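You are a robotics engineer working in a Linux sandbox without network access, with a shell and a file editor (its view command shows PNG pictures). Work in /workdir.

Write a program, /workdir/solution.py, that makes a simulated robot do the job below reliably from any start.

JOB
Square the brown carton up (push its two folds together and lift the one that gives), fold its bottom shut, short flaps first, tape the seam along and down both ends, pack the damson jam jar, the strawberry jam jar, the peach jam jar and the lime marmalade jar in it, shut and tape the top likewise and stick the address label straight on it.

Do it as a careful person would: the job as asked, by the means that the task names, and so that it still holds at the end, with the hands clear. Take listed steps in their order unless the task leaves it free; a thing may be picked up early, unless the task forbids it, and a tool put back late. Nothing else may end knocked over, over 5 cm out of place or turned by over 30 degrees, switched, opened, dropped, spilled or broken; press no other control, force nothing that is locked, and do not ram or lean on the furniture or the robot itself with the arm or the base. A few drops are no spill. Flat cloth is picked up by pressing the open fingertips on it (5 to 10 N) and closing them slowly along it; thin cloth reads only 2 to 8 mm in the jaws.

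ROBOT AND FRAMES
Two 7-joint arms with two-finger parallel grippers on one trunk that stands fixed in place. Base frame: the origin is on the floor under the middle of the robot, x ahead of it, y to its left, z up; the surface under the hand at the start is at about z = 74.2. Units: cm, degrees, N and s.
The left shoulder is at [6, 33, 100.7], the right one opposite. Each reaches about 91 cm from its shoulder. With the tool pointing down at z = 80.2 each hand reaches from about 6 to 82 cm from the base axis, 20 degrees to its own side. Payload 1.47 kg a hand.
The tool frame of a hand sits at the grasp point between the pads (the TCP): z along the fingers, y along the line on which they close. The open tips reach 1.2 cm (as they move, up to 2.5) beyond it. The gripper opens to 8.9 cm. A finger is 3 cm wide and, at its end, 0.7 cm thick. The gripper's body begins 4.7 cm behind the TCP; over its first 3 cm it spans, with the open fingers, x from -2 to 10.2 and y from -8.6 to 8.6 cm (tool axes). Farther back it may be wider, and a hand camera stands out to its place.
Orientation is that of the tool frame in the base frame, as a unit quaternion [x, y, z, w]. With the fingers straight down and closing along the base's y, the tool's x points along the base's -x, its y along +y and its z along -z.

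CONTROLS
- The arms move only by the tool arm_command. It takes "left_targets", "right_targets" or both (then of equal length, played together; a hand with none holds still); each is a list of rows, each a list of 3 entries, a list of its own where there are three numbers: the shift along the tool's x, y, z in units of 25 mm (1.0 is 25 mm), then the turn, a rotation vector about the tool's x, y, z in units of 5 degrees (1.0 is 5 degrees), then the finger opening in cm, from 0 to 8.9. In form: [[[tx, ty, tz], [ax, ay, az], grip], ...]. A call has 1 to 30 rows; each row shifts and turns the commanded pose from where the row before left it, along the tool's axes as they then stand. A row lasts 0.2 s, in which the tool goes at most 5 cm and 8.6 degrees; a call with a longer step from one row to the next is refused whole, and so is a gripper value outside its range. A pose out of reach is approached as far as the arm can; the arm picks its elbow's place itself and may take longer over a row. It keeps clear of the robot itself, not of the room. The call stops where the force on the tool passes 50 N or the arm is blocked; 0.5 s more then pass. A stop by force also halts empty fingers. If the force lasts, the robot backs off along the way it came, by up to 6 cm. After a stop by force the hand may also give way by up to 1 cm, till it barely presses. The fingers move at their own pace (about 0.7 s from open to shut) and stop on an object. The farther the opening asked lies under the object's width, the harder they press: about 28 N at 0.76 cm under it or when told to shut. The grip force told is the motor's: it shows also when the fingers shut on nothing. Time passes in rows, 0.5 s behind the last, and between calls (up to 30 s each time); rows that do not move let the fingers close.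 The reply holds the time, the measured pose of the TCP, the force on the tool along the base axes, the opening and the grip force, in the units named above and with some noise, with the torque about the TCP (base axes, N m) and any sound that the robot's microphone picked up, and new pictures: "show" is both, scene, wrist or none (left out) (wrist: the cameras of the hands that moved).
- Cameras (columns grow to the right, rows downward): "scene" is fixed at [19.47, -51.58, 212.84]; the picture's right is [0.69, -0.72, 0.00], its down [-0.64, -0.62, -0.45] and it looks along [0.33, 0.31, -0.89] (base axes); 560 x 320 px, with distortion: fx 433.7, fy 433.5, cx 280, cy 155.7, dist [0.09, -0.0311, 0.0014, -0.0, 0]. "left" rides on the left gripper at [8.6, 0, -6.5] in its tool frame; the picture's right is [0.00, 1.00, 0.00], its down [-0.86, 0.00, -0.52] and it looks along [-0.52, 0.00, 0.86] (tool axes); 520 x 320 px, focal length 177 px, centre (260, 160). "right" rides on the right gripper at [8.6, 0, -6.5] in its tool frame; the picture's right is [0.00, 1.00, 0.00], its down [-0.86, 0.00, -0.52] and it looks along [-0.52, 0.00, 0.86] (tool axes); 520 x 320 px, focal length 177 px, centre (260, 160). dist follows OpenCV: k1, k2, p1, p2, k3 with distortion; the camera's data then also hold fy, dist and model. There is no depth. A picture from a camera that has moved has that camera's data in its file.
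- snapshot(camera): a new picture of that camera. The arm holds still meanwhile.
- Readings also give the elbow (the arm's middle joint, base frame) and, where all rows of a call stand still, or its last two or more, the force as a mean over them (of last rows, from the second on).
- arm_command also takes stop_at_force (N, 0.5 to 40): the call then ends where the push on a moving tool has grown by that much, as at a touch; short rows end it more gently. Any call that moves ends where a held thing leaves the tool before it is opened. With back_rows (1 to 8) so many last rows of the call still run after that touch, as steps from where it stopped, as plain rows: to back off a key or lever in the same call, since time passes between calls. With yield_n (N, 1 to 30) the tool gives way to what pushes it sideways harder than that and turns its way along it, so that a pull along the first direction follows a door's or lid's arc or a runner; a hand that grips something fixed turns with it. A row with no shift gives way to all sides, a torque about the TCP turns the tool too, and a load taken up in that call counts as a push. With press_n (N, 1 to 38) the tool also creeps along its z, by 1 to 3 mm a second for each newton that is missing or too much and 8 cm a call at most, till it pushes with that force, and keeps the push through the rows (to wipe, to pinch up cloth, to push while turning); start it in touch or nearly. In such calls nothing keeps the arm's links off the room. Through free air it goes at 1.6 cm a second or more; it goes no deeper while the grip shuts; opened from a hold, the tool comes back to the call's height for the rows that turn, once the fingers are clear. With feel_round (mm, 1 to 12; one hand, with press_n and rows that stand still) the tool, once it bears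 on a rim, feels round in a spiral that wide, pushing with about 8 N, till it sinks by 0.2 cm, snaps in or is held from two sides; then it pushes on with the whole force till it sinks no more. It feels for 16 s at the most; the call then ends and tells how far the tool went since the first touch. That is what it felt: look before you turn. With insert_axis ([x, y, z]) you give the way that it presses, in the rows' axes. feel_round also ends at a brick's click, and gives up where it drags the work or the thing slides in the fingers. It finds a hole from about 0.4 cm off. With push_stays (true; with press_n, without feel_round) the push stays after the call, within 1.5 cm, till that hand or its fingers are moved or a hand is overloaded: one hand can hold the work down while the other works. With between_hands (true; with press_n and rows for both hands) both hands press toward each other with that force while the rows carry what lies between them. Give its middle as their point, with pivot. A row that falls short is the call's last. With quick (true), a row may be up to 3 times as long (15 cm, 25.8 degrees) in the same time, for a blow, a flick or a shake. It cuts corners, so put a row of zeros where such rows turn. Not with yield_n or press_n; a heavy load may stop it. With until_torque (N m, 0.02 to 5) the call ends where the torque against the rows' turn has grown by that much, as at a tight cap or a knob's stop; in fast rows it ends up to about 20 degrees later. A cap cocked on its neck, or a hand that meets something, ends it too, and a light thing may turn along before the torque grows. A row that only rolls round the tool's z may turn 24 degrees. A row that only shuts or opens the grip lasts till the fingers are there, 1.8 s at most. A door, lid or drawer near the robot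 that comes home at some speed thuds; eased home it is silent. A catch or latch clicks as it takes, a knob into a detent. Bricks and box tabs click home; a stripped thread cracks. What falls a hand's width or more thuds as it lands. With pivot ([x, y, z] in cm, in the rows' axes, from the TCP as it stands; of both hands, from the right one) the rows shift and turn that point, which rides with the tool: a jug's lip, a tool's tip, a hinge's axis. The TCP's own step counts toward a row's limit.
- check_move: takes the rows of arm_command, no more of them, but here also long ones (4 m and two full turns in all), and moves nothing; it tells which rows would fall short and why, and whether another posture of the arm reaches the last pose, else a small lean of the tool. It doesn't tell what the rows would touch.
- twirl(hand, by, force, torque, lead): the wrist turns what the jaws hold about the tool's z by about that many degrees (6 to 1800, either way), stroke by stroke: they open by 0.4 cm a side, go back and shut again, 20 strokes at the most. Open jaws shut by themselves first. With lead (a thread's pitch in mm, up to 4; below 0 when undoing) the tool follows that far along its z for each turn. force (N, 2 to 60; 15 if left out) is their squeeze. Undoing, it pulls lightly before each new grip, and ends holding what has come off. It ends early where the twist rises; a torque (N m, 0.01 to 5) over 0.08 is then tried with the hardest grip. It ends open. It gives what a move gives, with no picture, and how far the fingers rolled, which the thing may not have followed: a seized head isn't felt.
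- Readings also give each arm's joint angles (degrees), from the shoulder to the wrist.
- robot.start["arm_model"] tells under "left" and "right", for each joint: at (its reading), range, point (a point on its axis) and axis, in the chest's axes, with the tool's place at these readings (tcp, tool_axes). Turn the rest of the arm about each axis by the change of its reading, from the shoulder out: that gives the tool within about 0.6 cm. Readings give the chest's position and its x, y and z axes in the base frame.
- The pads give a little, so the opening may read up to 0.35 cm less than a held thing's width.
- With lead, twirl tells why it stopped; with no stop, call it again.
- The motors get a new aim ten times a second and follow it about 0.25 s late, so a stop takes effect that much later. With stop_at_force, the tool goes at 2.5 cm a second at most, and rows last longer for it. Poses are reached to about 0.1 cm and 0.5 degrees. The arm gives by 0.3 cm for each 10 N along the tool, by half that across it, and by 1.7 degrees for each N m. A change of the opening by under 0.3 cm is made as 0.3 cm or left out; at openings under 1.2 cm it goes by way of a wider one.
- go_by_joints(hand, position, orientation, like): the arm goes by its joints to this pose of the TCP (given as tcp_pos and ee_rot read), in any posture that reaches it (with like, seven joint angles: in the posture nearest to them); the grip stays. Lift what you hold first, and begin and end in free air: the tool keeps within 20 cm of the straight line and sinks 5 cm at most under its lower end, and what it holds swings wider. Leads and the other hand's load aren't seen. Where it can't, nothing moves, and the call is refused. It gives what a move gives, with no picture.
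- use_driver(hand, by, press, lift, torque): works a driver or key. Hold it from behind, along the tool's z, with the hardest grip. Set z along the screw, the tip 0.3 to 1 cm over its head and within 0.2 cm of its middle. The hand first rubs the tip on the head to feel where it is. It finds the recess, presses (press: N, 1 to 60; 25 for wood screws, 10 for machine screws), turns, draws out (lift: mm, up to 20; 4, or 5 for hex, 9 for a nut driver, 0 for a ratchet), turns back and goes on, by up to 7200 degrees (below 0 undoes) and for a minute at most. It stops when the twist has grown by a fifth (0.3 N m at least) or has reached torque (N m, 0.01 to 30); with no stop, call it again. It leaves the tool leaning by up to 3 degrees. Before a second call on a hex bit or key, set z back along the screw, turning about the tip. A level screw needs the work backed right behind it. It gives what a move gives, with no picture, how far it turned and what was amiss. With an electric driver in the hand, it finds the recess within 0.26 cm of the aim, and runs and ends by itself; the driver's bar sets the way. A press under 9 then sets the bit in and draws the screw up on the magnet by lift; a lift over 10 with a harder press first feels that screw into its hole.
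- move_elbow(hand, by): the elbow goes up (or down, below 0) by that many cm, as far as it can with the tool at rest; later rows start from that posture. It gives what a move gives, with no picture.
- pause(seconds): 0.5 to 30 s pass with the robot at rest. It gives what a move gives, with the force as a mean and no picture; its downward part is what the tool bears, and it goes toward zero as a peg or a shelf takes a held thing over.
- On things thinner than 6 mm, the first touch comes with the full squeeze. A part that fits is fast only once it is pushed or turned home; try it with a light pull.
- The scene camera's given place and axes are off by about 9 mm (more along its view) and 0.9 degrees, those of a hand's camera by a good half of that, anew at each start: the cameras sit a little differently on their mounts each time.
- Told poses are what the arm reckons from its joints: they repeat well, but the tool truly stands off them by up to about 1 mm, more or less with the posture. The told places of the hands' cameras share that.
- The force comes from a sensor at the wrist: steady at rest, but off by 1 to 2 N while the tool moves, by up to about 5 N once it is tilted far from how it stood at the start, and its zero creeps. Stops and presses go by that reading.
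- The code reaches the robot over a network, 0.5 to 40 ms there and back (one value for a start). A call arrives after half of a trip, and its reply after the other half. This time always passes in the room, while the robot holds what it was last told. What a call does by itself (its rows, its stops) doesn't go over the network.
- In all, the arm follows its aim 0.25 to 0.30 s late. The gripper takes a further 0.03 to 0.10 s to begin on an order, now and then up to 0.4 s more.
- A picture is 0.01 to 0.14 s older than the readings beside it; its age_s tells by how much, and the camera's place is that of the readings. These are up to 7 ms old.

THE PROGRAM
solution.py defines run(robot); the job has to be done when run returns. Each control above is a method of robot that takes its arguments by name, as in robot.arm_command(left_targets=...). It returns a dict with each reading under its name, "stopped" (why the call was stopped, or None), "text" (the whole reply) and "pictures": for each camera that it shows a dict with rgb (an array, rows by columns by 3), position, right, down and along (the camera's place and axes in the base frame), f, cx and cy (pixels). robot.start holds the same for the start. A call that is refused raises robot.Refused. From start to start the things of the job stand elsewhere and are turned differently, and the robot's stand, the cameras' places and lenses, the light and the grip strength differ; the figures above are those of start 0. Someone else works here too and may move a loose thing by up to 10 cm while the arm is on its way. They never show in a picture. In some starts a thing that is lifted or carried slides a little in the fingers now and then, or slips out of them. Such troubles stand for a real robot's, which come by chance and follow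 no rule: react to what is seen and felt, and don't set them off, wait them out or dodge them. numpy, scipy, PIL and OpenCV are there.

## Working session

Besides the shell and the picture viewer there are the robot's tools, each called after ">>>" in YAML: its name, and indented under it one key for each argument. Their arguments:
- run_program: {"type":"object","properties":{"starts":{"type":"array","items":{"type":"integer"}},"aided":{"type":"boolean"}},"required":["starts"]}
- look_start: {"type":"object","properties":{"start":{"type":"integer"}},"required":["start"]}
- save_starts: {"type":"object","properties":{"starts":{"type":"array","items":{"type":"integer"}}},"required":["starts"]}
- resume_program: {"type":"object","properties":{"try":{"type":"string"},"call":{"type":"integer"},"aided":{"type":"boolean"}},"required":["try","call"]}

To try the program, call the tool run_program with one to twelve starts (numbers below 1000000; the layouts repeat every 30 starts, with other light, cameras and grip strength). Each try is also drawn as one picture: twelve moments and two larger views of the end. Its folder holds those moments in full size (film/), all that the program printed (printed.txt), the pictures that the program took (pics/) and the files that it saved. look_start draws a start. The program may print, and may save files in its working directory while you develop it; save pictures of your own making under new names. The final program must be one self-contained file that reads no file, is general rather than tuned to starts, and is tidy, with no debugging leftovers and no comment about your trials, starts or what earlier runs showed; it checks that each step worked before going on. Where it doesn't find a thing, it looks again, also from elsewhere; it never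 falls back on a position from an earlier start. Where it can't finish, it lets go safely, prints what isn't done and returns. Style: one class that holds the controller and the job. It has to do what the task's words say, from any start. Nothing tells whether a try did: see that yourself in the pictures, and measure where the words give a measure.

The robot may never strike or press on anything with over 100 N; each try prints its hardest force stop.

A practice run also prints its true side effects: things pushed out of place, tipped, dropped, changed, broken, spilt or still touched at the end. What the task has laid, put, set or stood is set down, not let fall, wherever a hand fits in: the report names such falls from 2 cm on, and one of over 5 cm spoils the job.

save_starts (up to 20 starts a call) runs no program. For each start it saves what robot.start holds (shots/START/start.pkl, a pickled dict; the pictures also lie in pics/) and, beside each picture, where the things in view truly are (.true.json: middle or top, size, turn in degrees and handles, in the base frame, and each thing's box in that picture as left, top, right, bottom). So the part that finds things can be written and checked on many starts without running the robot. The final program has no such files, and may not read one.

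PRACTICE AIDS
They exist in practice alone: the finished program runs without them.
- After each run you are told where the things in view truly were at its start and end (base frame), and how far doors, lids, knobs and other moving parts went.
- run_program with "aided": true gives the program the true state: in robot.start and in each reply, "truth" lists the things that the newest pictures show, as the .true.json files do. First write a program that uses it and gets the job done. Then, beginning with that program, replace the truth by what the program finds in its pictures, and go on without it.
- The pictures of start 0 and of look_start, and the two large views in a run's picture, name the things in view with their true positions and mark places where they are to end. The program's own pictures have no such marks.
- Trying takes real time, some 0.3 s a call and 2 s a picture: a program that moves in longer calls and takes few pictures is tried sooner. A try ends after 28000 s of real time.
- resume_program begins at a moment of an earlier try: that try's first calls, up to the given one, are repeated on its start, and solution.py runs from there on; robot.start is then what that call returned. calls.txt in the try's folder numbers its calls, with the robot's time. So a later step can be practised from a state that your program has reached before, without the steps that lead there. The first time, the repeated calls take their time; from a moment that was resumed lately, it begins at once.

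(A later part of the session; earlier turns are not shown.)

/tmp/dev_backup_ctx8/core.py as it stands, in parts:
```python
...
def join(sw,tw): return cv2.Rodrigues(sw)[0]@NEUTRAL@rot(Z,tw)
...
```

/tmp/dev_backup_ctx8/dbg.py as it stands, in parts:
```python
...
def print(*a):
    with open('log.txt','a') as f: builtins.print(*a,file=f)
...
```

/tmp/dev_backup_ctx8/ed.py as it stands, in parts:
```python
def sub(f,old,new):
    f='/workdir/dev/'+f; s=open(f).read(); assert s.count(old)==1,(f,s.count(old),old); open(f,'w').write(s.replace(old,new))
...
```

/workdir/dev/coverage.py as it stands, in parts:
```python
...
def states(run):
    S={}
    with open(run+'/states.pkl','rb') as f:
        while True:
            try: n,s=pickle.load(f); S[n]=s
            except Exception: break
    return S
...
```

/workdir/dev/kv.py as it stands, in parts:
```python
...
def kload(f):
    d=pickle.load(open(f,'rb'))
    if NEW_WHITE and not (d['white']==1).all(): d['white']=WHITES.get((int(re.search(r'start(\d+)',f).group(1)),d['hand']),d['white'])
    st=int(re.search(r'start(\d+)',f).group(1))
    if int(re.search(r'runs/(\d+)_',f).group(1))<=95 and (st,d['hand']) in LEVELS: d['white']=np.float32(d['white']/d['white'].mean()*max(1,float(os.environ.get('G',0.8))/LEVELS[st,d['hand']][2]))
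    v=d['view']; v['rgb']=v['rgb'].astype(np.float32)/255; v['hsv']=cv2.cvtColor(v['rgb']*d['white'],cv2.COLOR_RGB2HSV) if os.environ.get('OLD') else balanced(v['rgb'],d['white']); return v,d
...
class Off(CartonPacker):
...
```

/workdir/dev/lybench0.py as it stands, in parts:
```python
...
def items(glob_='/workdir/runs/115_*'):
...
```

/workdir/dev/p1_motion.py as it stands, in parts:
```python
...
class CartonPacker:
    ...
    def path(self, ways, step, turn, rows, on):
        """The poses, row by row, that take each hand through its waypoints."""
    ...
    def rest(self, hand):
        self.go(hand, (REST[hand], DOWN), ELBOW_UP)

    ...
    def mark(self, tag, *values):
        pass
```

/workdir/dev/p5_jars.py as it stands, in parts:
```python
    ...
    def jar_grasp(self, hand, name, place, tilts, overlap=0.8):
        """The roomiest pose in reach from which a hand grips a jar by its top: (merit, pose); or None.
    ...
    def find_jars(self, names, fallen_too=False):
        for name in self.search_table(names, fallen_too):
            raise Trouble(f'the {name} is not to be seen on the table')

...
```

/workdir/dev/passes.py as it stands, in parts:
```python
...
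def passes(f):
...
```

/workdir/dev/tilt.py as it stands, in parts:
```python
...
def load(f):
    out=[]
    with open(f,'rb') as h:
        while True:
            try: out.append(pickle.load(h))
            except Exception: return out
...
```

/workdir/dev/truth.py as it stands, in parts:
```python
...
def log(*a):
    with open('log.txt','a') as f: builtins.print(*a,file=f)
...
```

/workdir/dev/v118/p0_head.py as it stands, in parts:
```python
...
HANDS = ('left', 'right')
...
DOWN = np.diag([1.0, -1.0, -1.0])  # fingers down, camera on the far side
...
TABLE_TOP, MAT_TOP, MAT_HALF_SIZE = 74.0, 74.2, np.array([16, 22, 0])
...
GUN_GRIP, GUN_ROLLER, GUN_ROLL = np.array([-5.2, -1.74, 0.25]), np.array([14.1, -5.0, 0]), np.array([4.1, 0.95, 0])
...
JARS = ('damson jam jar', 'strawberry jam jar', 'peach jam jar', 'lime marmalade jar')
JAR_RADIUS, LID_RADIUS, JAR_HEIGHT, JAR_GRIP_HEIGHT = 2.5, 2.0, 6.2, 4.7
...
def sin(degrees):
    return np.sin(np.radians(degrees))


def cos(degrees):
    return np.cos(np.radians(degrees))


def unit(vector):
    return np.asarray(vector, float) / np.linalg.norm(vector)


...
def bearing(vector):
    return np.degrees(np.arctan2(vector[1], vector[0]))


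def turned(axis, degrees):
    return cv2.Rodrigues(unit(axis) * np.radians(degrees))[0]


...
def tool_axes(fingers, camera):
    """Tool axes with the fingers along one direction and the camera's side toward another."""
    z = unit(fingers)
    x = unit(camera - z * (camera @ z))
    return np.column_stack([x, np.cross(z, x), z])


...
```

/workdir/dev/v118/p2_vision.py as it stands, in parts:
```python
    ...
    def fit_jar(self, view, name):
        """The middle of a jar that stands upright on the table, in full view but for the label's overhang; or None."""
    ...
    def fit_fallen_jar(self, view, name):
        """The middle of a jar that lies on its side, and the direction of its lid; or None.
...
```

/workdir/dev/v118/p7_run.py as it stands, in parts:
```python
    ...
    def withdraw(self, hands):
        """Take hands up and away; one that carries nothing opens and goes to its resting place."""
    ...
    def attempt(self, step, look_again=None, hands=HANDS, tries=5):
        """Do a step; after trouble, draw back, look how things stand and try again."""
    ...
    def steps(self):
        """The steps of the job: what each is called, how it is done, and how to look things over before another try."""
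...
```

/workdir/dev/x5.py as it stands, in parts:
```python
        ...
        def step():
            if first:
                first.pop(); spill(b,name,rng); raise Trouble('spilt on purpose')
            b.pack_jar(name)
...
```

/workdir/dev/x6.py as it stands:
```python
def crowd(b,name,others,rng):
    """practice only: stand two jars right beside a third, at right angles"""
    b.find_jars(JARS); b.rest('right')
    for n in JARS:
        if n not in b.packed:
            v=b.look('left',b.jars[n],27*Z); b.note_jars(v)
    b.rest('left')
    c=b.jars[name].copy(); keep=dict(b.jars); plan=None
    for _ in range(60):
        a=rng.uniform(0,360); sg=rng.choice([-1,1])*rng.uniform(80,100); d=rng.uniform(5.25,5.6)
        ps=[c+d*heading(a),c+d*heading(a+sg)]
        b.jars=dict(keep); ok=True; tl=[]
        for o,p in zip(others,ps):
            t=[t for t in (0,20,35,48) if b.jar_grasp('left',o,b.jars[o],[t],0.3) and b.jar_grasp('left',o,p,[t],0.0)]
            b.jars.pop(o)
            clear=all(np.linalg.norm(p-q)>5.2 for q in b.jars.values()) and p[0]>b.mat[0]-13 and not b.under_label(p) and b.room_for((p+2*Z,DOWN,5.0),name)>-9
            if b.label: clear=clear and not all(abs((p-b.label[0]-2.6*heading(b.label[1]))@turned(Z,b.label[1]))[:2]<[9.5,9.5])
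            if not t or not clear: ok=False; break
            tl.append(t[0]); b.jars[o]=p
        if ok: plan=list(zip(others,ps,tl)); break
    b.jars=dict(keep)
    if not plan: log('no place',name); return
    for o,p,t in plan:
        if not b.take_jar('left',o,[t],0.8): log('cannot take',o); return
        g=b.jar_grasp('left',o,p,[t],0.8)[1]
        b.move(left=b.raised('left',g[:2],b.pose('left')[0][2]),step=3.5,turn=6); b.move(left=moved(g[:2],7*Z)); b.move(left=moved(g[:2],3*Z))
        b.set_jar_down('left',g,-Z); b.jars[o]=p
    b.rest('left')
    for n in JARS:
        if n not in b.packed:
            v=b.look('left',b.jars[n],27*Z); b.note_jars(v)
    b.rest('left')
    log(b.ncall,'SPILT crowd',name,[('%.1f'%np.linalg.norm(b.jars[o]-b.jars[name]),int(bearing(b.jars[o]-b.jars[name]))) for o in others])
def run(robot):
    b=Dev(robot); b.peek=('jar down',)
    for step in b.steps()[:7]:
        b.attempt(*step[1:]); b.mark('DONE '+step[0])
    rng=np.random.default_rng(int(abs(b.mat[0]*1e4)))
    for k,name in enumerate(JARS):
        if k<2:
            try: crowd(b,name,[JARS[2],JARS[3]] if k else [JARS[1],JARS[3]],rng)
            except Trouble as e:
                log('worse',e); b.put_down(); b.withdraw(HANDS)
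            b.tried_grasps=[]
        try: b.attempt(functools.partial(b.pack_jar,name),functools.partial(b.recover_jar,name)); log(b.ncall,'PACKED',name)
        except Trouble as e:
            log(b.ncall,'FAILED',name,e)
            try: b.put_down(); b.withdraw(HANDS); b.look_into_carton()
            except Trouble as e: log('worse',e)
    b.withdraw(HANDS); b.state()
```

```bash
cd /workdir && cat > dev/sagtrue.py <<'E'
import pickle,glob,numpy as np,sys
sys.path.insert(0,'/workdir/dev'); from passes import passes
src=''.join(open(f).read() for f in sorted(glob.glob('/workdir/dev/p[0-9]_*.py'))); exec(src)
np.set_printoptions(suppress=True,precision=2,linewidth=200)
jobs,R=pickle.load(open('/tmp/sag.pkl','rb')); rows=pickle.load(open('/tmp/tilt.pkl','rb'))
def in_hand(sag,along,deeper=0):
    turn=turned(Y,-sag)@DOWN
    return turn@([along,0,deeper]-GUN_GRIP),turn
HZ=float(sys.argv[1])
T=np.full((len(jobs),2,4),np.nan); L=np.full((len(jobs),6),np.nan)
for i,j in enumerate(jobs):
  for m,f in enumerate(j):
    k=pickle.load(open(f,'rb')); g=k['truth'].get('red tape gun')
    if not g or 'handles' not in g: continue
    p,A=k['pose']
    def mis(v):
        c,t=in_hand(*v[:3]); c=p+A@c; t=A@t
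        ext=abs(t[2])@[30.7,12.5,5.8]
        return np.r_[c-g['centre'],c+t@[v[3],-1.74,HZ]-g['handles'][0],(ext-np.diff(g['foot_top_z']))*(m==0)*0.7,0.3*(v[3]+9.3)]
    s=least_squares(mis,[46,0,0,-9.3]); T[i,m]=*s.x[:3],np.abs(s.fun).max()
  t=k['truth']; mid,u=k['box'][:2]; v=np.cross(Z,u)
  if all(n in t for n in('brown carton','back wall')):
    f_,b_=np.array(t['brown carton']['centre']),np.array(t['back wall']['centre']); c=(f_+b_)/2
    yaw=(t['brown carton']['yaw']-bearing(u)+90)%180-90
    rol=lambda v:(lambda c,t:c+t@GUN_ROLLER)(*in_hand(*v))
    turn=in_hand(*R[i,1,:3])[1]; axes=tool_axes(v,sin(3)*u-cos(3)*Z)@(turn@DOWN).T
    lat=(axes@(rol(T[i,1,:3])-rol(R[i,1,:3])))@v
    off=(c-mid)@v
    L[i]=lat,off,yaw,lat-off-10.4*sin(yaw),lat-off,lat-off+10.4*sin(yaw)
pickle.dump((T,L),open('/tmp/sagtrue.pkl','wb'))
for m in (0,1):
    ok=np.isfinite(T[:,m,0]); t=T[ok,m]; r=R[ok,m]; print('view',m,ok.sum(),'true mean',t.mean(0),'std',t.std(0))
    e=r[:,:3]-t[:,:3]; print(' free err',e.mean(0),e.std(0),np.abs(e).max(0)); e=np.c_[r[:,4:6],0*r[:,0]]-t[:,:3]; print(' fixed err',e.mean(0),e.std(0),np.abs(e).max(0))
print(np.isfinite(L[:,0]).sum()); print(np.nanpercentile(L,[0,2,10,50,90,98,100],axis=0))
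S={}
for i,j in enumerate(jobs):
    d=j[0].rsplit('/',1)[0]; S[i]=passes(d+'/log.txt')[sum(q[0].startswith(d+'/') for q in jobs[:i])]['s']
for col in (3,5):
  o=np.argsort(np.nan_to_num(L[:,col],nan=np.nanmedian(L[:,col])))
  for i in list(o[:6])+list(o[-12:]): print(jobs[i][0][5:19],L[i],R[i,1,0]-T[i,1,0],S[i])
  print()
E
python3 dev/sagtrue.py 0.0
```

```text
view 0 224 true mean [45.35  0.54  0.11  0.06] std [2.2  0.14 0.11 0.04]
 free err [ 0.87 -0.49 -0.03] [0.92 0.2  0.31] [3.17 1.01 1.31]
 fixed err [ 0.5  -0.45 -0.11] [1.08 0.13 0.11] [4.84 0.71 0.43]
view 1 224 true mean [45.56  0.57  0.1   0.05] std [2.33 0.18 0.13 0.03]
 free err [ 0.72 -0.43 -0.25] [1.   0.16 0.3 ] [3.96 0.87 1.07]
 fixed err [ 1.35 -0.48 -0.1 ] [1.23 0.1  0.13] [5.67 0.69 0.45]
224
[[-1.62 -0.22 -2.05 -1.64 -1.69 -2.02]
 [-1.35 -0.17 -1.25 -1.27 -1.43 -1.56]
 [-0.87 -0.1  -0.84 -0.85 -0.89 -0.95]
 [-0.45  0.03 -0.24 -0.48 -0.5  -0.54]
 [-0.13  0.17  0.34 -0.12 -0.17 -0.2 ]
 [ 0.03  0.26  0.82  0.02 -0.02 -0.01]
 [ 0.11  0.35  0.98  0.13  0.07  0.21]]
119_start1017/ [-1.62  0.04 -0.07 -1.64 -1.66 -1.67] 1.9057310782722396 ...................................L.......
119_start1017/ [-1.48  0.21 -0.9  -1.52 -1.69 -1.85] 1.5616034882217278 .........................................
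119_start1017/ [-1.42  0.22 -1.42 -1.37 -1.63 -1.89] 1.3913181374721333 ..........................................
119_start1017/ [-1.42  0.09 -1.24 -1.28 -1.51 -1.74] 1.188629788639041 .....RR......t.......!....................
119_start1017/ [-1.55  0.1  -2.05 -1.27 -1.65 -2.02] 1.388852677661049 ...RRR......t.ttt.....!..................
083_start204/k [-1.27  0.07 -0.45 -1.26 -1.34 -1.42] 3.5169837246030866 ......RR.....t..ttttttttt.......LLL.......
119_start1015/ [ 0.06  0.18 -0.33 -0.07 -0.13 -0.18] -1.1366903539664932 ....RRR.....t..ttttttttt......L.LL.........
113_start342/k [-0.11  0.04 -0.5  -0.06 -0.15 -0.25] -0.30328302537875373 ..R.R!RR......t.tttttttt.t...c..LLL!......
111_start1069/ [-0.17  0.05 -0.96 -0.05 -0.22 -0.4 ] 1.7391181836076797 ......R.R..c...tttttttttt......L.LL.......
088_start256/k [-0.18 -0.13  0.01 -0.05 -0.04 -0.04] -1.069006206943989 .....RR...c....ttttttttt......LLL.......
088_start240/k [ 0.01 -0.02  0.32 -0.03  0.02  0.08] -1.0989775324636994 ....RRR......t.ttttttttt......LLL....!
088_start251/k [ 0.03  0.06 -0.04 -0.03 -0.03 -0.04] -0.010682458781943183 .R..R!RR......t.ttttttttt.......LLLL!......
080_start1018/ [-0.09  0.03 -0.62 -0.01 -0.12 -0.23] 0.8165589768346706 .....RR..c......ttttttttt....c...LL.........
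090_start261/k [ 0.04 -0.04  0.2   0.04  0.07  0.11] 0.870777086231719 ......R.R..c........tttttttt.......LLL.......
111_start1249/ [-0.03 -0.01 -0.41  0.06 -0.02 -0.09] 0.5494544314936007 .....RR..c.....ttttttttt.......LLL.......
088_start251/k [-0.02 -0.05 -0.34  0.09  0.03 -0.03] 0.20553781692032658 .....RR..c.....ttttttttt......LLL.......
088_start240/k [ 0.11  0.13 -0.78  0.12 -0.02 -0.16] -1.1319884332953691 ...R.R!RR......t.ttttttttt......LL.L!L.....
085_start224/k [ 0.02  0.05 -0.85  0.13 -0.03 -0.18] -0.6048416737702951 .R.R!RR.......t.ttttttttt......LL.L!L...!

119_start1017/ [-1.55  0.1  -2.05 -1.27 -1.65 -2.02] 1.388852677661049 ...RRR......t.ttt.....!..................
119_start1017/ [-1.42  0.22 -1.42 -1.37 -1.63 -1.89] 1.3913181374721333 ..........................................
119_start1017/ [-1.48  0.21 -0.9  -1.52 -1.69 -1.85] 1.5616034882217278 .........................................
119_start1017/ [-1.42  0.09 -1.24 -1.28 -1.51 -1.74] 1.188629788639041 .....RR......t.......!....................
119_start1017/ [-1.62  0.04 -0.07 -1.64 -1.66 -1.67] 1.9057310782722396 ...................................L.......
083_start204/k [-1.27  0.07 -0.45 -1.26 -1.34 -1.42] 3.5169837246030866 ......RR.....t..ttttttttt.......LLL.......
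090_start253/k [-0.25 -0.02  0.57 -0.33 -0.23 -0.12] -0.08842885246817644 .....RR...c....ttttttttt......LLL.......
096_start300/k [ 0.04  0.15  0.02 -0.12 -0.11 -0.11] -0.4447796626983447 ......RR...c....ttttttttt....c..LL.......
111_start1249/ [-0.03 -0.01 -0.41  0.06 -0.02 -0.09] 0.5494544314936007 .....RR..c.....ttttttttt.......LLL.......
088_start256/k [-0.13 -0.03  0.14 -0.13 -0.1  -0.08] -1.0849007564212272 ...R.R!RR......t.tttttttt.t........LLLL!......
088_start256/k [-0.18 -0.13  0.01 -0.05 -0.04 -0.04] -1.069006206943989 .....RR...c....ttttttttt......LLL.......
088_start251/k [ 0.03  0.06 -0.04 -0.03 -0.03 -0.04] -0.010682458781943183 .R..R!RR......t.ttttttttt.......LLLL!......
088_start251/k [-0.02 -0.05 -0.34  0.09  0.03 -0.03] 0.20553781692032658 .....RR..c.....ttttttttt......LLL.......
117_start1005/ [-0.29 -0.16  0.77 -0.27 -0.13  0.01] 1.5229107922856358 ......RR.....t..tttttttt.t......LLL.......
113_start342/k [-0.23 -0.1   0.91 -0.3  -0.13  0.03] 0.150532296299275 ......RR.....t..tttttttt.t....c..LL.......
088_start240/k [ 0.01 -0.02  0.32 -0.03  0.02  0.08] -1.0989775324636994 ....RRR......t.ttttttttt......LLL....!
090_start261/k [ 0.04 -0.04  0.2   0.04  0.07  0.11] 0.870777086231719 ......R.R..c........tttttttt.......LLL.......
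116_start1002/ [ 0.01 -0.03  0.95 -0.14  0.03  0.21] 0.11291597200539627 ......R.R....t..tttttttt.t...c..LL........
```

```bash
cd /workdir && python3 - <<'E'
import pickle,numpy as np
np.set_printoptions(suppress=True,precision=2,linewidth=200)
jobs,R=pickle.load(open('/tmp/sag.pkl','rb')); T,L=pickle.load(open('/tmp/sagtrue.pkl','rb'))
r=R[:,1]; y=L[:,4]; n=np.array(['1017' in j[0] for j in jobs])
one=np.ones(len(y))
for nm,A in (('const',np.c_[one]),('deeper',np.c_[one,r[:,2]]),('deeper,along',np.c_[one,r[:,2],r[:,1]]),('all',np.c_[one,r[:,2],r[:,1],r[:,0]-46.5]),('both views',np.c_[one,r[:,2],R[:,0,2]]),('both+sag',np.c_[one,r[:,2],R[:,0,2],R[:,0,0]-r[:,0]])):
    c=np.linalg.lstsq(A[~n],y[~n],rcond=None)[0]; e=y-A@c; print(nm,c,e[~n].std(),np.percentile(e[~n],[0,2,98,100]),e[n])
# does the correction by camera calibration cause the error?
import re
cal={}
for j in jobs:
    d=j[0].rsplit('/',1)[0]
    l=[l for l in open(d+'/log.txt') if 'calibrated' in l]
    cal[d]=[float(x) for x in re.findall(r'-?\d+\.\d*',l[0])][6:] if l else [np.nan]*6
C=np.array([cal[j[0].rsplit('/',1)[0]] for j in jobs]); ok=np.isfinite(C[:,0])&~n
A=np.c_[one,C]; c=np.linalg.lstsq(A[ok],y[ok],rcond=None)[0]; e=y-A@c; print('cal',c,e[ok].std(),e[n],C[ok].mean(0),C[ok].std(0))
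E
grep -n "GUN_ROLLER\|self.roller" dev/p*.py
```

```text
const [-0.51] 0.26057343988615683 [-0.83 -0.52  0.49  0.58] [-1.15 -1.14 -1.18 -1.12 -1.  ]
deeper [-0.48  0.2 ] 0.25368567938030395 [-0.86 -0.5   0.48  0.59] [-1.01 -0.99 -1.03 -1.03 -0.83]
deeper,along [-0.5   0.29  0.25] 0.2490079432486117 [-0.83 -0.52  0.45  0.54] [-1.   -1.   -1.   -1.03 -0.81]
all [-0.52  0.5   0.51 -0.04] 0.23958792752198796 [-0.79 -0.51  0.44  0.52] [-1.   -1.   -0.98 -0.96 -0.81]
both views [-0.53  0.07  0.33] 0.24136897164760848 [-0.81 -0.51  0.5   0.56] [-0.7  -0.7  -0.69 -0.8  -0.48]
both+sag [-0.52  0.12  0.29  0.02] 0.2408960642213669 [-0.81 -0.51  0.49  0.56] [-0.69 -0.69 -0.68 -0.79 -0.47]
cal [-0.51 -0.05  0.06  0.03 -0.01  0.04  0.08] 0.25830700964305575 [-1.19 -1.17 -1.21 -1.16 -1.04] [ 0.01 -0.04  0.    0.03  0.05 -0.  ] [0.28 0.32 0.62 0.34 0.38 0.33]
dev/p0_head.py:47:GUN_GRIP, GUN_ROLLER, GUN_ROLL = np.array([-5.2, -1.74, 0.25]), np.array([14.1, -5.0, 0]), np.array([4.1, 0.95, 0])
dev/p1_motion.py:22:        self.gun = self.gun_home = self.gun_lean = self.gun_axes = self.roller = None
dev/p2_vision.py:224:        self.gun_axes, self.roller = turn @ DOWN, place + turn @ GUN_ROLLER
dev/p4_tape.py:6:        return self.at(s, 0, LID + h) - axes @ self.roller, axes, 0.0
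dev/p4_tape.py:92:        place = position + axes @ self.roller - self.at(0, 0, LID)
dev/p4_tape.py:102:        across = np.cross(self.v, pose[1] @ self.roller)
dev/p4_tape.py:114:                place = np.where(abs(face) > 0.5, self.roller_place(), station)
dev/p4_tape.py:116:                if (place - self.roller_place()) @ face < 0.15:
dev/p4_tape.py:159:        middle = self.roller_place()[0] - wall
dev/p4_tape.py:166:        self.roll_round(np.array([middle - wall, self.roller_place()[1]]), 90, (48, 54), free)
```

```bash
cd /workdir && python3 - <<'E'
exec(open('dev/ed.py').read())
sub('p0_head.py','np.array([14.1, -5.0, 0]), np.array([4.1, 0.95, 0])','np.array([14.1, -5, 0.5]), np.array([4.1, 0.95, 0])')
E
sed -n 237,280p dev/p2_vision.py; cat dev/lybench.py; grep -h "fit fallen" runs/11[67]_*/log.txt | awk '{print $NF}' | sort -n | tr '\n' ' '; sed -n '/^4[0-8][0-9] /p' runs/119_start1014/log.txt | cut -c1-170 | head -50
```

```text
    def fit_jar(self, view, name):
        """The middle of a jar that stands upright on the table, in full view but for the label's overhang; or None."""
        def outline(values):
            """The lid has the jar's colour, and the glass under it may have."""
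            lid = drum(np.r_[values, TABLE_TOP + JAR_HEIGHT - 0.5], LID_RADIUS, 0.5)
            jar = drum(np.r_[values, TABLE_TOP + JAR_HEIGHT / 2], LID_RADIUS, JAR_HEIGHT / 2)
            return [np.maximum(drawn(view, [lid]), drawn(view, [jar]) * (0.3 + 0.5 * seen))]

        seen, found = coloured(view, name) & (view['hsv'][..., 2] > 0.25), []
        counts, hidden = view['clear'] & (drawn(view, self.label_shape()) == 0), ~np.pad(view['clear'][1:-1, 1:-1], 1)
        for patch in patches(seen & counts, 60)[:6]:
            guess = on_level(view, patch, TABLE_TOP + 0.8 * JAR_HEIGHT).mean(0)
            if self.may_be_jar(view, guess):
                values, agreement = fit([(seen, counts)], outline, guess[:2], [2, 2], (5, 2))
                inside = outline(values)[0] > 0.5
                if (inside & hidden).sum() < 0.01 * inside.sum():
                    found.append((agreement * grown(inside, 3)[tuple(np.int32(patch).T[::-1])].mean(), values))
        agreement, values = max(found, key=lambda one: one[0], default=(0, None))
        self.mark('fit ' + name, values, agreement)
        return np.r_[values, TABLE_TOP + JAR_HEIGHT / 2] if agreement > 0.7 else None

    def fit_fallen_jar(self, view, name):
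        """The middle of a jar that lies on its side, and the direction of its lid; or None.

        Only a view from straight above tells it surely from an upright one.
        """
        def outline(values):
            return [drawn(view, fallen_jar_shape(*values))]

        others = [drum(place, JAR_RADIUS, JAR_HEIGHT / 2) for other, place in self.jars.items() if other != name]
        others += placed(carton_shape(self.stance, 0, self.leans), self.middle, turned(Z, bearing(self.u)))
        counts = view['clear'] & ~grown(drawn(view, others + self.label_shape()) > 0, 2)
        seen, found = coloured(view, name) & counts, []
        filled = binary_fill_holes(seen | coloured(view, 'card') | coloured(view, 'dark jam'))
        guesses = [on_level(view, patch, TABLE_TOP + JAR_RADIUS).mean(0) for patch in patches(seen, 40)[:6]]
        for guess, yaw in itertools.product([one for one in guesses if self.may_be_jar(view, one)], range(0, 360, 60)):
            values, agreement = fit([(filled, counts)], outline, np.r_[(guess - heading(yaw))[:2], yaw], [3, 3, 60],
                                    (5, 2))
            lid = drawn(view, fallen_jar_shape(*values)[:1])
            found.append((agreement * (lid * seen).sum() / (lid.sum() + 1), values))
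        agreement, values = max(found, key=lambda one: one[0], default=(0, None))
        self.mark('fit fallen ' + name, values, agreement)
        return (np.r_[values[:2], TABLE_TOP + JAR_HEIGHT / 2], values[2]) if agreement > 0.55 else None

exec(open('/workdir/dev/lybench0.py').read())
from multiprocessing import Pool
COLOURS['dark jam']=[(-60, 10, 0.35, 0, 0.06)]
PARTS=[drum(2.5 * Z, LID_RADIUS, 0.6), drum(-1.1 * Z, 2.25, 1.85)]
def fit_fallen(self, view, name):
    def parts(values):
        return placed(PARTS, np.r_[values[:2], TABLE_TOP + JAR_RADIUS], turned(Z, values[2]) @ turned(Y, 94))
    seen = coloured(view, name)
    filled = binary_fill_holes(seen | coloured(view, 'card') | coloured(view, 'dark jam'))
    others = placed(carton_shape(self.stance, 0, self.leans), self.middle, turned(Z, bearing(self.u)))
    others += [drum(p, JAR_RADIUS, JAR_HEIGHT / 2) for n,p in self.jars.items() if n != name]
    if self.label: others += [block(self.label[0], LABEL_HALF_SIZE + 0.2, turned(Z, self.label[1]))]
    counts = view['clear'] & ~grown(drawn(view, others) > 0, 2)
    found=[]
    for patch in patches(seen & counts, 40)[:6]:
        guess = on_level(view, patch, TABLE_TOP + JAR_RADIUS).mean(0)
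        if self.on_table(guess) and not (self.gun and np.linalg.norm(guess - self.gun[0]) < 16):
            for yaw in range(0,360,60):
                values, agreement = fit([(filled, counts)], lambda values: [drawn(view, parts(values))], np.r_[guess[:2]-1*heading(yaw)[:2], yaw], [3, 3, 60], (5, 2))
                lid = drawn(view, parts(values)[:1])
                found.append((agreement * (lid * seen * counts).sum() / (lid.sum() + 1), values))
    return max(found, key=lambda one: one[0], default=(0, None))
def state(f):
    n=int(re.search(r'/k(\d+)',f).group(1)); fh=open(os.path.dirname(f)+'/states.pkl','rb')
    while 1:
        k,st=pickle.load(fh)
        if k>=n-1: return st
def one(it):
    f,kind,name,laid=it; v,d=kload(f); o=Off(); o.__dict__.update(state(f)); out=[]
    o.jars={n:np.array(t['centre']) for n,t in d['truth'].items() if n in JARS}
    o.mark=lambda tag,val,a:setattr(o,'up',a)
    import time
    for n in (JARS if name=='all' else [name]):
        t=d['truth'].get(n); t0=time.time(); a,val=fit_fallen(o,v,n); t1=time.time(); o.fit_jar(v,n)
        if t and kind=='top' and unit(v['place']-t['centre'])[2]<cos(20): continue
        out.append((f,kind,n,t,a,val,laid.get(n),t1-t0,o.up))
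    return out
if __name__=='__main__':
    its=[i for i in items() if i[1] in sys.argv[1].split(',')]
    R=[r for rs in Pool().map(one,its) for r in rs]; ims=[]
    for lying in (1,0):
        rs=[r for r in R if r[3] and (r[3]['tilt']>30)==lying]
        print('lying' if lying else 'upright',len(rs),np.sort([r[4] for r in rs]), 'time %.1f'%np.mean([r[7] for r in rs]))
        print(' upright fit',np.array([r[8] for r in sorted(rs,key=lambda r:r[4])]))
        if lying:
            print(' pos',np.array([np.linalg.norm(r[5][:2]-r[3]['centre'][:2]) if r[5] is not None else 9 for r in rs]))
            print(' yaw',[int((r[5][2]-r[6]+180)%360-180) if r[5] is not None else None for r in rs])
        if 1:
            for f,kind,n,t,a,val,*_ in sorted(rs,key=lambda r:r[4]*(1 if lying else -1))[:12]:
                v,d=kload(f); c=project(v,np.array(t['centre']) if val is None else np.r_[val[:2],76.5])
                sh=[] if val is None else [[p] for p in placed(PARTS,np.r_[val[:2],76.5],turned(Z,val[2])@turned(Y,94))]
                im=cv2.resize(cv2.getRectSubPix(overlay(v,sh),(70,70),tuple(map(float,c))),(130,130),interpolation=cv2.INTER_CUBIC); cv2.putText(im,'%.2f'%a,(2,14),0,0.5,(255,255,0),1); ims.append(im)
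    sheet(ims,12)
0.02 0.06 0.11 0.11 0.16 0.19 0.2 0.64 0.64 0.65 0.65 0.66 0.66 0.66 0.69 0.71 0.71 0.71 0.71 0.72 0.73 0.74 0.75 0.75 0.76 0.76 0.76 0.76 0.77 0.77 0.78 0.78 0.78 0.78 0.79 0.79 0.79 0.79 0.8 0.8 0.8 0.81 0.81 0.81 0.81 0.81 0.81 0.81 0.82 0.82 0.82 0.82 0.82 0.82 0.83 0.83 0.84 0.84 0.84 0.84 0.84 0.85 0.85 0.85 0.85 0.85 0.86 0.86 0.86 0.86 0.87 0.88 0.9 0.91 404 fit strawberry jam jar [59.3  25.94] 0.93
404 fit peach jam jar [59.88 42.37] 0.48
404 fit lime marmalade jar [57.53 33.34] 0.98
407 jar gripped L[-27.3,33.1,-2.8] F[-0.2,-0.7,-0.3] w5.0 [4,27,3,112,-2,40,-88] R[-0.0,-24.1,33.6] F[-0.4,-0.2,-0.2] w8.9 [-3,-13,0,102,0,90,-4]
411 jar down L[-18.3,22.4,-2.8] F[0.2,-0.4,-1.9] w5.0 [20,33,0,101,0,45,-29] R[-0.0,-24.1,33.6] F[-0.4,-0.1,-0.4] w8.9 [-3,-13,0,102,0,90,-4]
419 fit strawberry jam jar [59.84 12.  ] 0.88
419 fit peach jam jar None 0
419 fit lime marmalade jar None 0
422 TROUBLE the fingers missed the strawberry jam jar L[-54.6,33.6,30.6] F[0.2,-0.3,0.0] w6.1 [-10,-26,-5,117,-2,89,-15] R[-18.1,23.3,-2.8] F[-0.5,-0.4,-0.3] w0.0 [28,45,
430 carton fit upright [ 60.7  -16.97 -37.74  -0.09   0.57 -34.18 -26.21] 0.97
430 lid damson jam jar [-4.6  3. ] 0.71
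430 lid strawberry jam jar [-3.4  1.8] 0.08
430 lid lime marmalade jar [-11.  -8.] 0.0
433 fit strawberry jam jar [68.77 16.04] 0.95
433 fit peach jam jar [65.01 31.83] 0.87
433 fit lime marmalade jar [57.76 33.36] 0.92
439 fit fallen strawberry jam jar [ 69.32  16.49 198.64] 0.59
439 fallen grasp right [  9.76 -59.45  16.9 ] 1.1 1.2
442 TROUBLE the fingers came down on the strawberry jam jar L[-57.3,36.9,31.5] F[0.3,-0.1,-0.5] w8.9 [-12,-23,-9,114,-3,89,-20] R[-13.0,32.5,2.4] F[2.0,-2.7,0.2] w6.6 [43
450 carton fit upright [ 60.69 -16.98 -37.68   0.22   0.55 -34.22 -26.23] 0.97
450 lid damson jam jar [-4.6  2.8] 0.72
450 lid strawberry jam jar [-3.  3.] 0.04
450 lid lime marmalade jar [-11.  -8.] 0.0
453 fit strawberry jam jar [68.73 15.98] 0.95
453 fit peach jam jar [65.01 31.73] 0.88
453 fit lime marmalade jar [57.73 33.23] 0.92
459 fit fallen strawberry jam jar [ 69.3   16.09 168.1 ] 0.6
459 fallen grasp left [ -6.23 -59.78 -10.79] 0.4 0.1
462 jar gripped L[-12.3,31.9,-3.1] F[-1.6,-0.7,1.8] w5.0 [42,56,-32,119,-5,-49,31] R[-0.0,-23.9,33.5] F[-0.3,-0.5,-0.3] w8.9 [-4,-13,0,102,0,90,-4]
468 jar down L[-19.2,22.5,-4.0] F[1.6,-0.8,-2.5] w5.0 [42,57,-32,67,20,82,-24] R[-0.0,-23.9,33.5] F[-0.3,-0.2,-0.2] w8.9 [-4,-13,0,102,0,90,-4]
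469 TROUBLE a jar did not get down to its place L[-19.2,22.5,-4.0] F[1.6,-0.8,-2.5] w5.0 [42,57,-32,67,20,82,-24] R[-0.0,-23.9,33.5] F[-0.3,-0.2,-0.2] w8.9 [-4,-13,0,102,
474 carton fit upright [ 60.68 -16.95 -37.58   0.21   0.52 -34.2  -26.23] 0.97
474 lid damson jam jar [-4.6  3. ] 0.72
474 lid lime marmalade jar [-11.  -8.] 0.0
477 jar down L[-19.1,22.5,-3.9] F[1.5,-0.3,-2.3] w5.0 [42,57,-32,67,20,82,-24] R[-5.3,-4.2,31.1] F[-0.2,-0.4,-0.3] w8.9 [3,-9,15,107,-3,64,20]
478 TROUBLE a jar did not get down to its place L[-19.1,22.5,-3.9] F[1.5,-0.3,-2.3] w5.0 [42,57,-32,67,20,82,-24] R[-5.3,-4.2,31.1] F[-0.2,-0.4,-0.3] w8.9 [3,-9,15,107,-3
483 carton fit upright [ 60.69 -16.99 -37.74  -0.04   0.54 -34.19 -26.21] 0.97
483 lid damson jam jar [-4.6  2.8] 0.72
483 lid lime marmalade jar [-11.  -8.] 0.0
486 jar down L[-19.3,22.5,-4.1] F[1.5,-0.1,-2.5] w5.0 [42,57,-32,68,20,82,-24] R[-5.5,-4.2,31.0] F[-0.2,-0.5,-0.1] w8.9 [3,-8,16,107,-4,65,21]
487 TROUBLE a jar did not get down to its place L[-19.3,22.5,-4.1] F[1.5,-0.1,-2.5] w5.0 [42,57,-32,68,20,82,-24] R[-5.5,-4.2,31.0] F[-0.2,-0.5,-0.1] w8.9 [3,-8,16,107,-4
487 FAILED strawberry jam jar a jar did not get down to its place
```

```bash
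cd /workdir && cat dev/lybench0.py | head -40; cat > dev/lyb2.py <<'E'
exec(open('/workdir/dev/lybench0.py').read())
from multiprocessing import Pool
def state(f):
    n=int(re.search(r'/k(\d+)',f).group(1)); fh=open(os.path.dirname(f)+'/states.pkl','rb')
    while 1:
        k,st=pickle.load(fh)
        if k>=n-1: return st
def one(f):
    v,d=kload(f); out=[]
    if v['axes'][2,2]>-cos(12) or not 99<v['place'][2]<108: return out
    st=state(f)
    for n in JARS:
        t=d['truth'].get(n)
        if not t or n in st['packed'] or unit(v['place']-t['centre'])[2]<cos(9) or t['centre'][2]>78: continue
        o=Off(); o.__dict__.update(st); o.jars={k:p for k,p in o.jars.items() if k!=n}; res=[]
        o.mark=lambda tag,val,a:res.append((val,a))
        o.fit_fallen_jar(v,n); o.fit_jar(v,n)
        out.append((f[14:],n[:6],t['tilt'],res[0][1],res[1][1]))
    return out
if __name__=='__main__':
    fs=[f for p in sys.argv[1:] for f in sorted(glob.glob('/workdir/runs/%s*/k*.pkl'%p))]
    R=[r for rs in Pool().map(one,fs) for r in rs]
    for lying in (1,0):
        rs=sorted([r for r in R if (r[2]>30)==lying],key=lambda r:(r[3]-r[4])*(1 if lying else -1))
        print('lying' if lying else 'upright',len(rs)); print(' '.join('%s %.2f/%.2f'%(r[1][:3],r[3],r[4]) for r in rs[:45]))
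        print(' extreme fallen',sorted(round(r[3],2) for r in rs)[::1 if lying else -1][:12],' extreme standing',sorted(round(r[4],2) for r in rs)[::-1 if lying else 1][:12])
E
time python3 dev/lyb2.py 115 116 117 119
```

```text
exec(open('/workdir/dev/kv.py').read())
def items(glob_='/workdir/runs/115_*'):
    for run in sorted(glob.glob(glob_)):
        ks=sorted(glob.glob(run+'/k*.pkl'),key=lambda f:int(re.search(r'/k(\d+)',f).group(1))); laid={}
        for l in open(run+'/log.txt'):
            m=re.match(r'(\d+) LAID (.* jar) .* yaw (-?\d+)',l)
            if m: laid[m.group(2)]=float(m.group(3))
            m=re.match(r'(\d+) VIEW (\w+) (.*) (left|right)',l)
            if m:
                f=[k for k in ks if int(re.search(r'/k(\d+)',k).group(1))>int(m.group(1)) and m.group(4) in k[-10:]]
                if f: yield f[0],m.group(2),m.group(3),dict(laid)
lying 2
dam 0.75/0.75 dam 0.78/0.41
 extreme fallen [np.float64(0.75), np.float64(0.78)]  extreme standing [np.float64(0.75), np.float64(0.41)]
upright 7
pea 0.36/0.81 str 0.36/0.86 str 0.33/0.84 dam 0.20/0.88 dam 0.20/0.88 lim 0.21/0.91 dam 0.11/0.92
 extreme fallen [np.float64(0.36), np.float64(0.36), np.float64(0.33), np.float64(0.21), np.float64(0.2), np.float64(0.2), np.float64(0.11)]  extreme standing [np.float64(0.81), np.float64(0.84), np.float64(0.86), np.float64(0.88), np.float64(0.88), np.float64(0.91), np.float64(0.92)]
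real	0m29.910s
user	0m50.074s
sys	0m6.211s
```

```bash
cd /workdir && sed -i 's/if v\[.axes.\]\[2,2\]>-cos(12) or not 99<v\[.place.\]\[2\]<108: return out/if not 99<v["place"][2]<108: return out/; s/<cos(9)/<cos(14)/; s/round(r\[\([34]\)\],2)/round(float(r[\1]),2)/g' dev/lyb2.py && time python3 dev/lyb2.py 115 116 117 119; grep -n "def look" -B1 -A14 dev/p2_vision.py | head -50; grep -n "def camera_at" -A12 dev/p2_vision.py
```

```text
lying 79
lim 0.68/0.78 lim 0.76/0.83 lim 0.78/0.79 lim 0.72/0.73 lim 0.73/0.74 dam 0.75/0.75 lim 0.81/0.81 lim 0.79/0.78 lim 0.81/0.77 dam 0.77/0.73 dam 0.81/0.77 dam 0.66/0.62 dam 0.80/0.76 str 0.82/0.76 dam 0.80/0.74 dam 0.69/0.62 dam 0.83/0.77 str 0.81/0.74 dam 0.76/0.69 dam 0.78/0.71 dam 0.81/0.73 dam 0.73/0.64 str 0.76/0.67 str 0.85/0.75 pea 0.82/0.71 str 0.86/0.75 dam 0.75/0.63 dam 0.81/0.68 str 0.83/0.68 pea 0.82/0.67 str 0.80/0.64 str 0.83/0.66 str 0.84/0.68 dam 0.70/0.51 dam 0.69/0.48 pea 0.78/0.55 pea 0.81/0.57 str 0.82/0.58 lim 0.83/0.58 pea 0.74/0.49 pea 0.82/0.57 str 0.86/0.61 dam 0.72/0.46 lim 0.73/0.45 str 0.86/0.59
 extreme fallen [0.66, 0.67, 0.68, 0.69, 0.69, 0.7, 0.71, 0.71, 0.72, 0.72, 0.72, 0.73]  extreme standing [0.83, 0.81, 0.79, 0.78, 0.78, 0.77, 0.77, 0.77, 0.76, 0.76, 0.75, 0.75]
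upright 213
dam 0.61/0.00 str 0.75/0.87 lim 0.74/0.86 str 0.76/0.90 str 0.76/0.91 str 0.76/0.91 lim 0.76/0.92 dam 0.78/0.95 lim 0.79/0.96 dam 0.75/0.92 str 0.75/0.92 dam 0.77/0.95 dam 0.76/0.94 dam 0.76/0.94 lim 0.77/0.95 lim 0.77/0.96 dam 0.75/0.94 str 0.74/0.93 str 0.74/0.94 dam 0.75/0.95 pea 0.69/0.89 str 0.71/0.91 dam 0.73/0.93 dam 0.72/0.93 dam 0.71/0.92 dam 0.74/0.95 dam 0.74/0.95 dam 0.75/0.96 dam 0.73/0.95 lim 0.71/0.92 lim 0.70/0.92 str 0.60/0.84 lim 0.55/0.81 str 0.60/0.85 lim 0.69/0.94 str 0.60/0.85 lim 0.69/0.95 dam 0.61/0.88 dam 0.59/0.87 dam 0.67/0.95 dam 0.60/0.89 lim 0.56/0.86 lim 0.56/0.86 str 0.62/0.92 dam 0.59/0.89
 extreme fallen [0.79, 0.78, 0.77, 0.77, 0.77, 0.76, 0.76, 0.76, 0.76, 0.76, 0.76, 0.75]  extreme standing [0.0, 0.78, 0.78, 0.79, 0.79, 0.79, 0.79, 0.8, 0.8, 0.8, 0.81, 0.81]
33-
34:    def look(self, hand, target, offset, down=-X):
35-        self.move(**{hand: self.camera_at(hand, target, offset, down)[:2 if self.carries(hand) else 3]})
36-        return self.view(hand)
37-
38:    def look_from_left_end(self, target, offset):
39-        pose = self.camera_at('left', target, offset, -self.u)
40-        self.go('left', self.raised('left', pose, max(pose[0][2], 98)), LEFT_POSTURE['looking'])
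41-        view = self.look('left', target, offset, -self.u)
42-        self.rest('left')
43-        return view
44-
45-    def survey(self):
46-        """Look over the table from several places: find the mat and the jars, and calibrate the hands' cameras."""
47-        self.camera_error = {hand: np.zeros(6) for hand in HANDS}
48-        self.white = {hand: whitening(self.robot.start['pictures'][hand]['rgb'] / 255, True) for hand in HANDS}
49-        views = [self.view(hand, self.robot.start['pictures'][hand]) for hand in HANDS]
50-        for hand in HANDS:
51-            self.rest(hand)
52-        for target in ([62, -22, MAT_TOP], [55, -40, MAT_TOP], [55, 0, MAT_TOP]):
--
298-
299:    def look_into_carton(self, any_flaps=False):
300-        """Find the open carton, and note where in it the jars are."""
301-        view = self.find_carton(any_flaps=any_flaps)
302-        for name in self.lifted - set(map(self.carries, HANDS)):
303-            place = self.jar_in_carton(view, name)
304-            if place is not None:
305-                self.packed[name] = place
306-                self.jars.pop(name, None)
307-
308-    @staticmethod
309-    def stripes(view, height):
310-        """The middle and the crosswise direction of each red patch on a level that could be the label's stripe."""
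311-        found = []
312-        for patch in patches(grown(coloured(view, 'red'), 2), 80)[:8]:
313-            points = on_level(view, patch, height)[:, :2]
23:    def camera_at(hand, target, offset, down=-X):
24-        """The pose of an open hand whose camera sees a target past the fingers, from as near an offset as it can."""
25-        place = target + offset
26-        while True:
27-            axes = tool_axes(target - place, down) @ turned(Y, 15 + CAMERA_TILT) @ turned(Z, 180)
28-            pose = place - axes @ CAMERA_PLACE, axes, 8.9
29-            spare = reach_left_over(hand, pose)
30-            if 2.5 < spare < 42:
31-                return pose
32-            place = place + unit(SHOULDER[hand] + 10 * Z - place) * (1 if spare < 20 else -1)
33-
34-    def look(self, hand, target, offset, down=-X):
35-        self.move(**{hand: self.camera_at(hand, target, offset, down)[:2 if self.carries(hand) else 3]})
real	5m34.697s
user	9m57.020s
sys	0m15.437s
```

```bash
cd /workdir && python3 - <<'E'
exec(open('dev/ed.py').read())
sub('p2_vision.py','    def fit_jar(self, view, name):','    def fit_jar(self, view, name, least=0.7):')
sub('p2_vision.py','TABLE_TOP + JAR_HEIGHT / 2] if agreement > 0.7 else None','TABLE_TOP + JAR_HEIGHT / 2] if agreement > least else None')
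sub('p2_vision.py','''        return (np.r_[values[:2], TABLE_TOP + JAR_HEIGHT / 2], values[2]) if agreement > 0.55 else None
''','''        if agreement < 0.55 or self.fit_jar(view, name, max(agreement + 0.11, 0.7)) is not None:
            return None
        return np.r_[values[:2], TABLE_TOP + JAR_HEIGHT / 2], values[2]
''')
sub('p2_vision.py','''        Only a view from straight above tells it surely from an upright one.
''','''        Only a view from straight above tells it surely from an upright one, whose outline then fits clearly better.
''')
s=open('dev/x6.py').read()
s=s.replace("b.find_jars(JARS); b.rest('right')","b.find_jars([n for n in JARS if n not in b.packed]); b.rest('right')")
s=s.replace("g=b.jar_grasp('left',o,p,[t],0.8)[1]","g=b.jar_grasp('left',o,p,[t],3)[1]")
s=s.replace("for k,name in enumerate(JARS):\n        if k<2:","for k,name in enumerate(JARS):\n        if k<2:")
s=s.replace("d=rng.uniform(5.25,5.6)","d=rng.uniform(5.2,5.4)").replace("rng.uniform(80,100)","rng.uniform(83,97)")
s=s.replace("    b.withdraw(HANDS); b.state()","    for step in b.steps()[11:]:\n        b.attempt(*step[1:]); b.mark('DONE '+step[0])\n    b.withdraw(HANDS); b.state()")
open('dev/x6.py','w').write(s)
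E
dev/b.sh dev/x6.py
```

```text
(no output)
```

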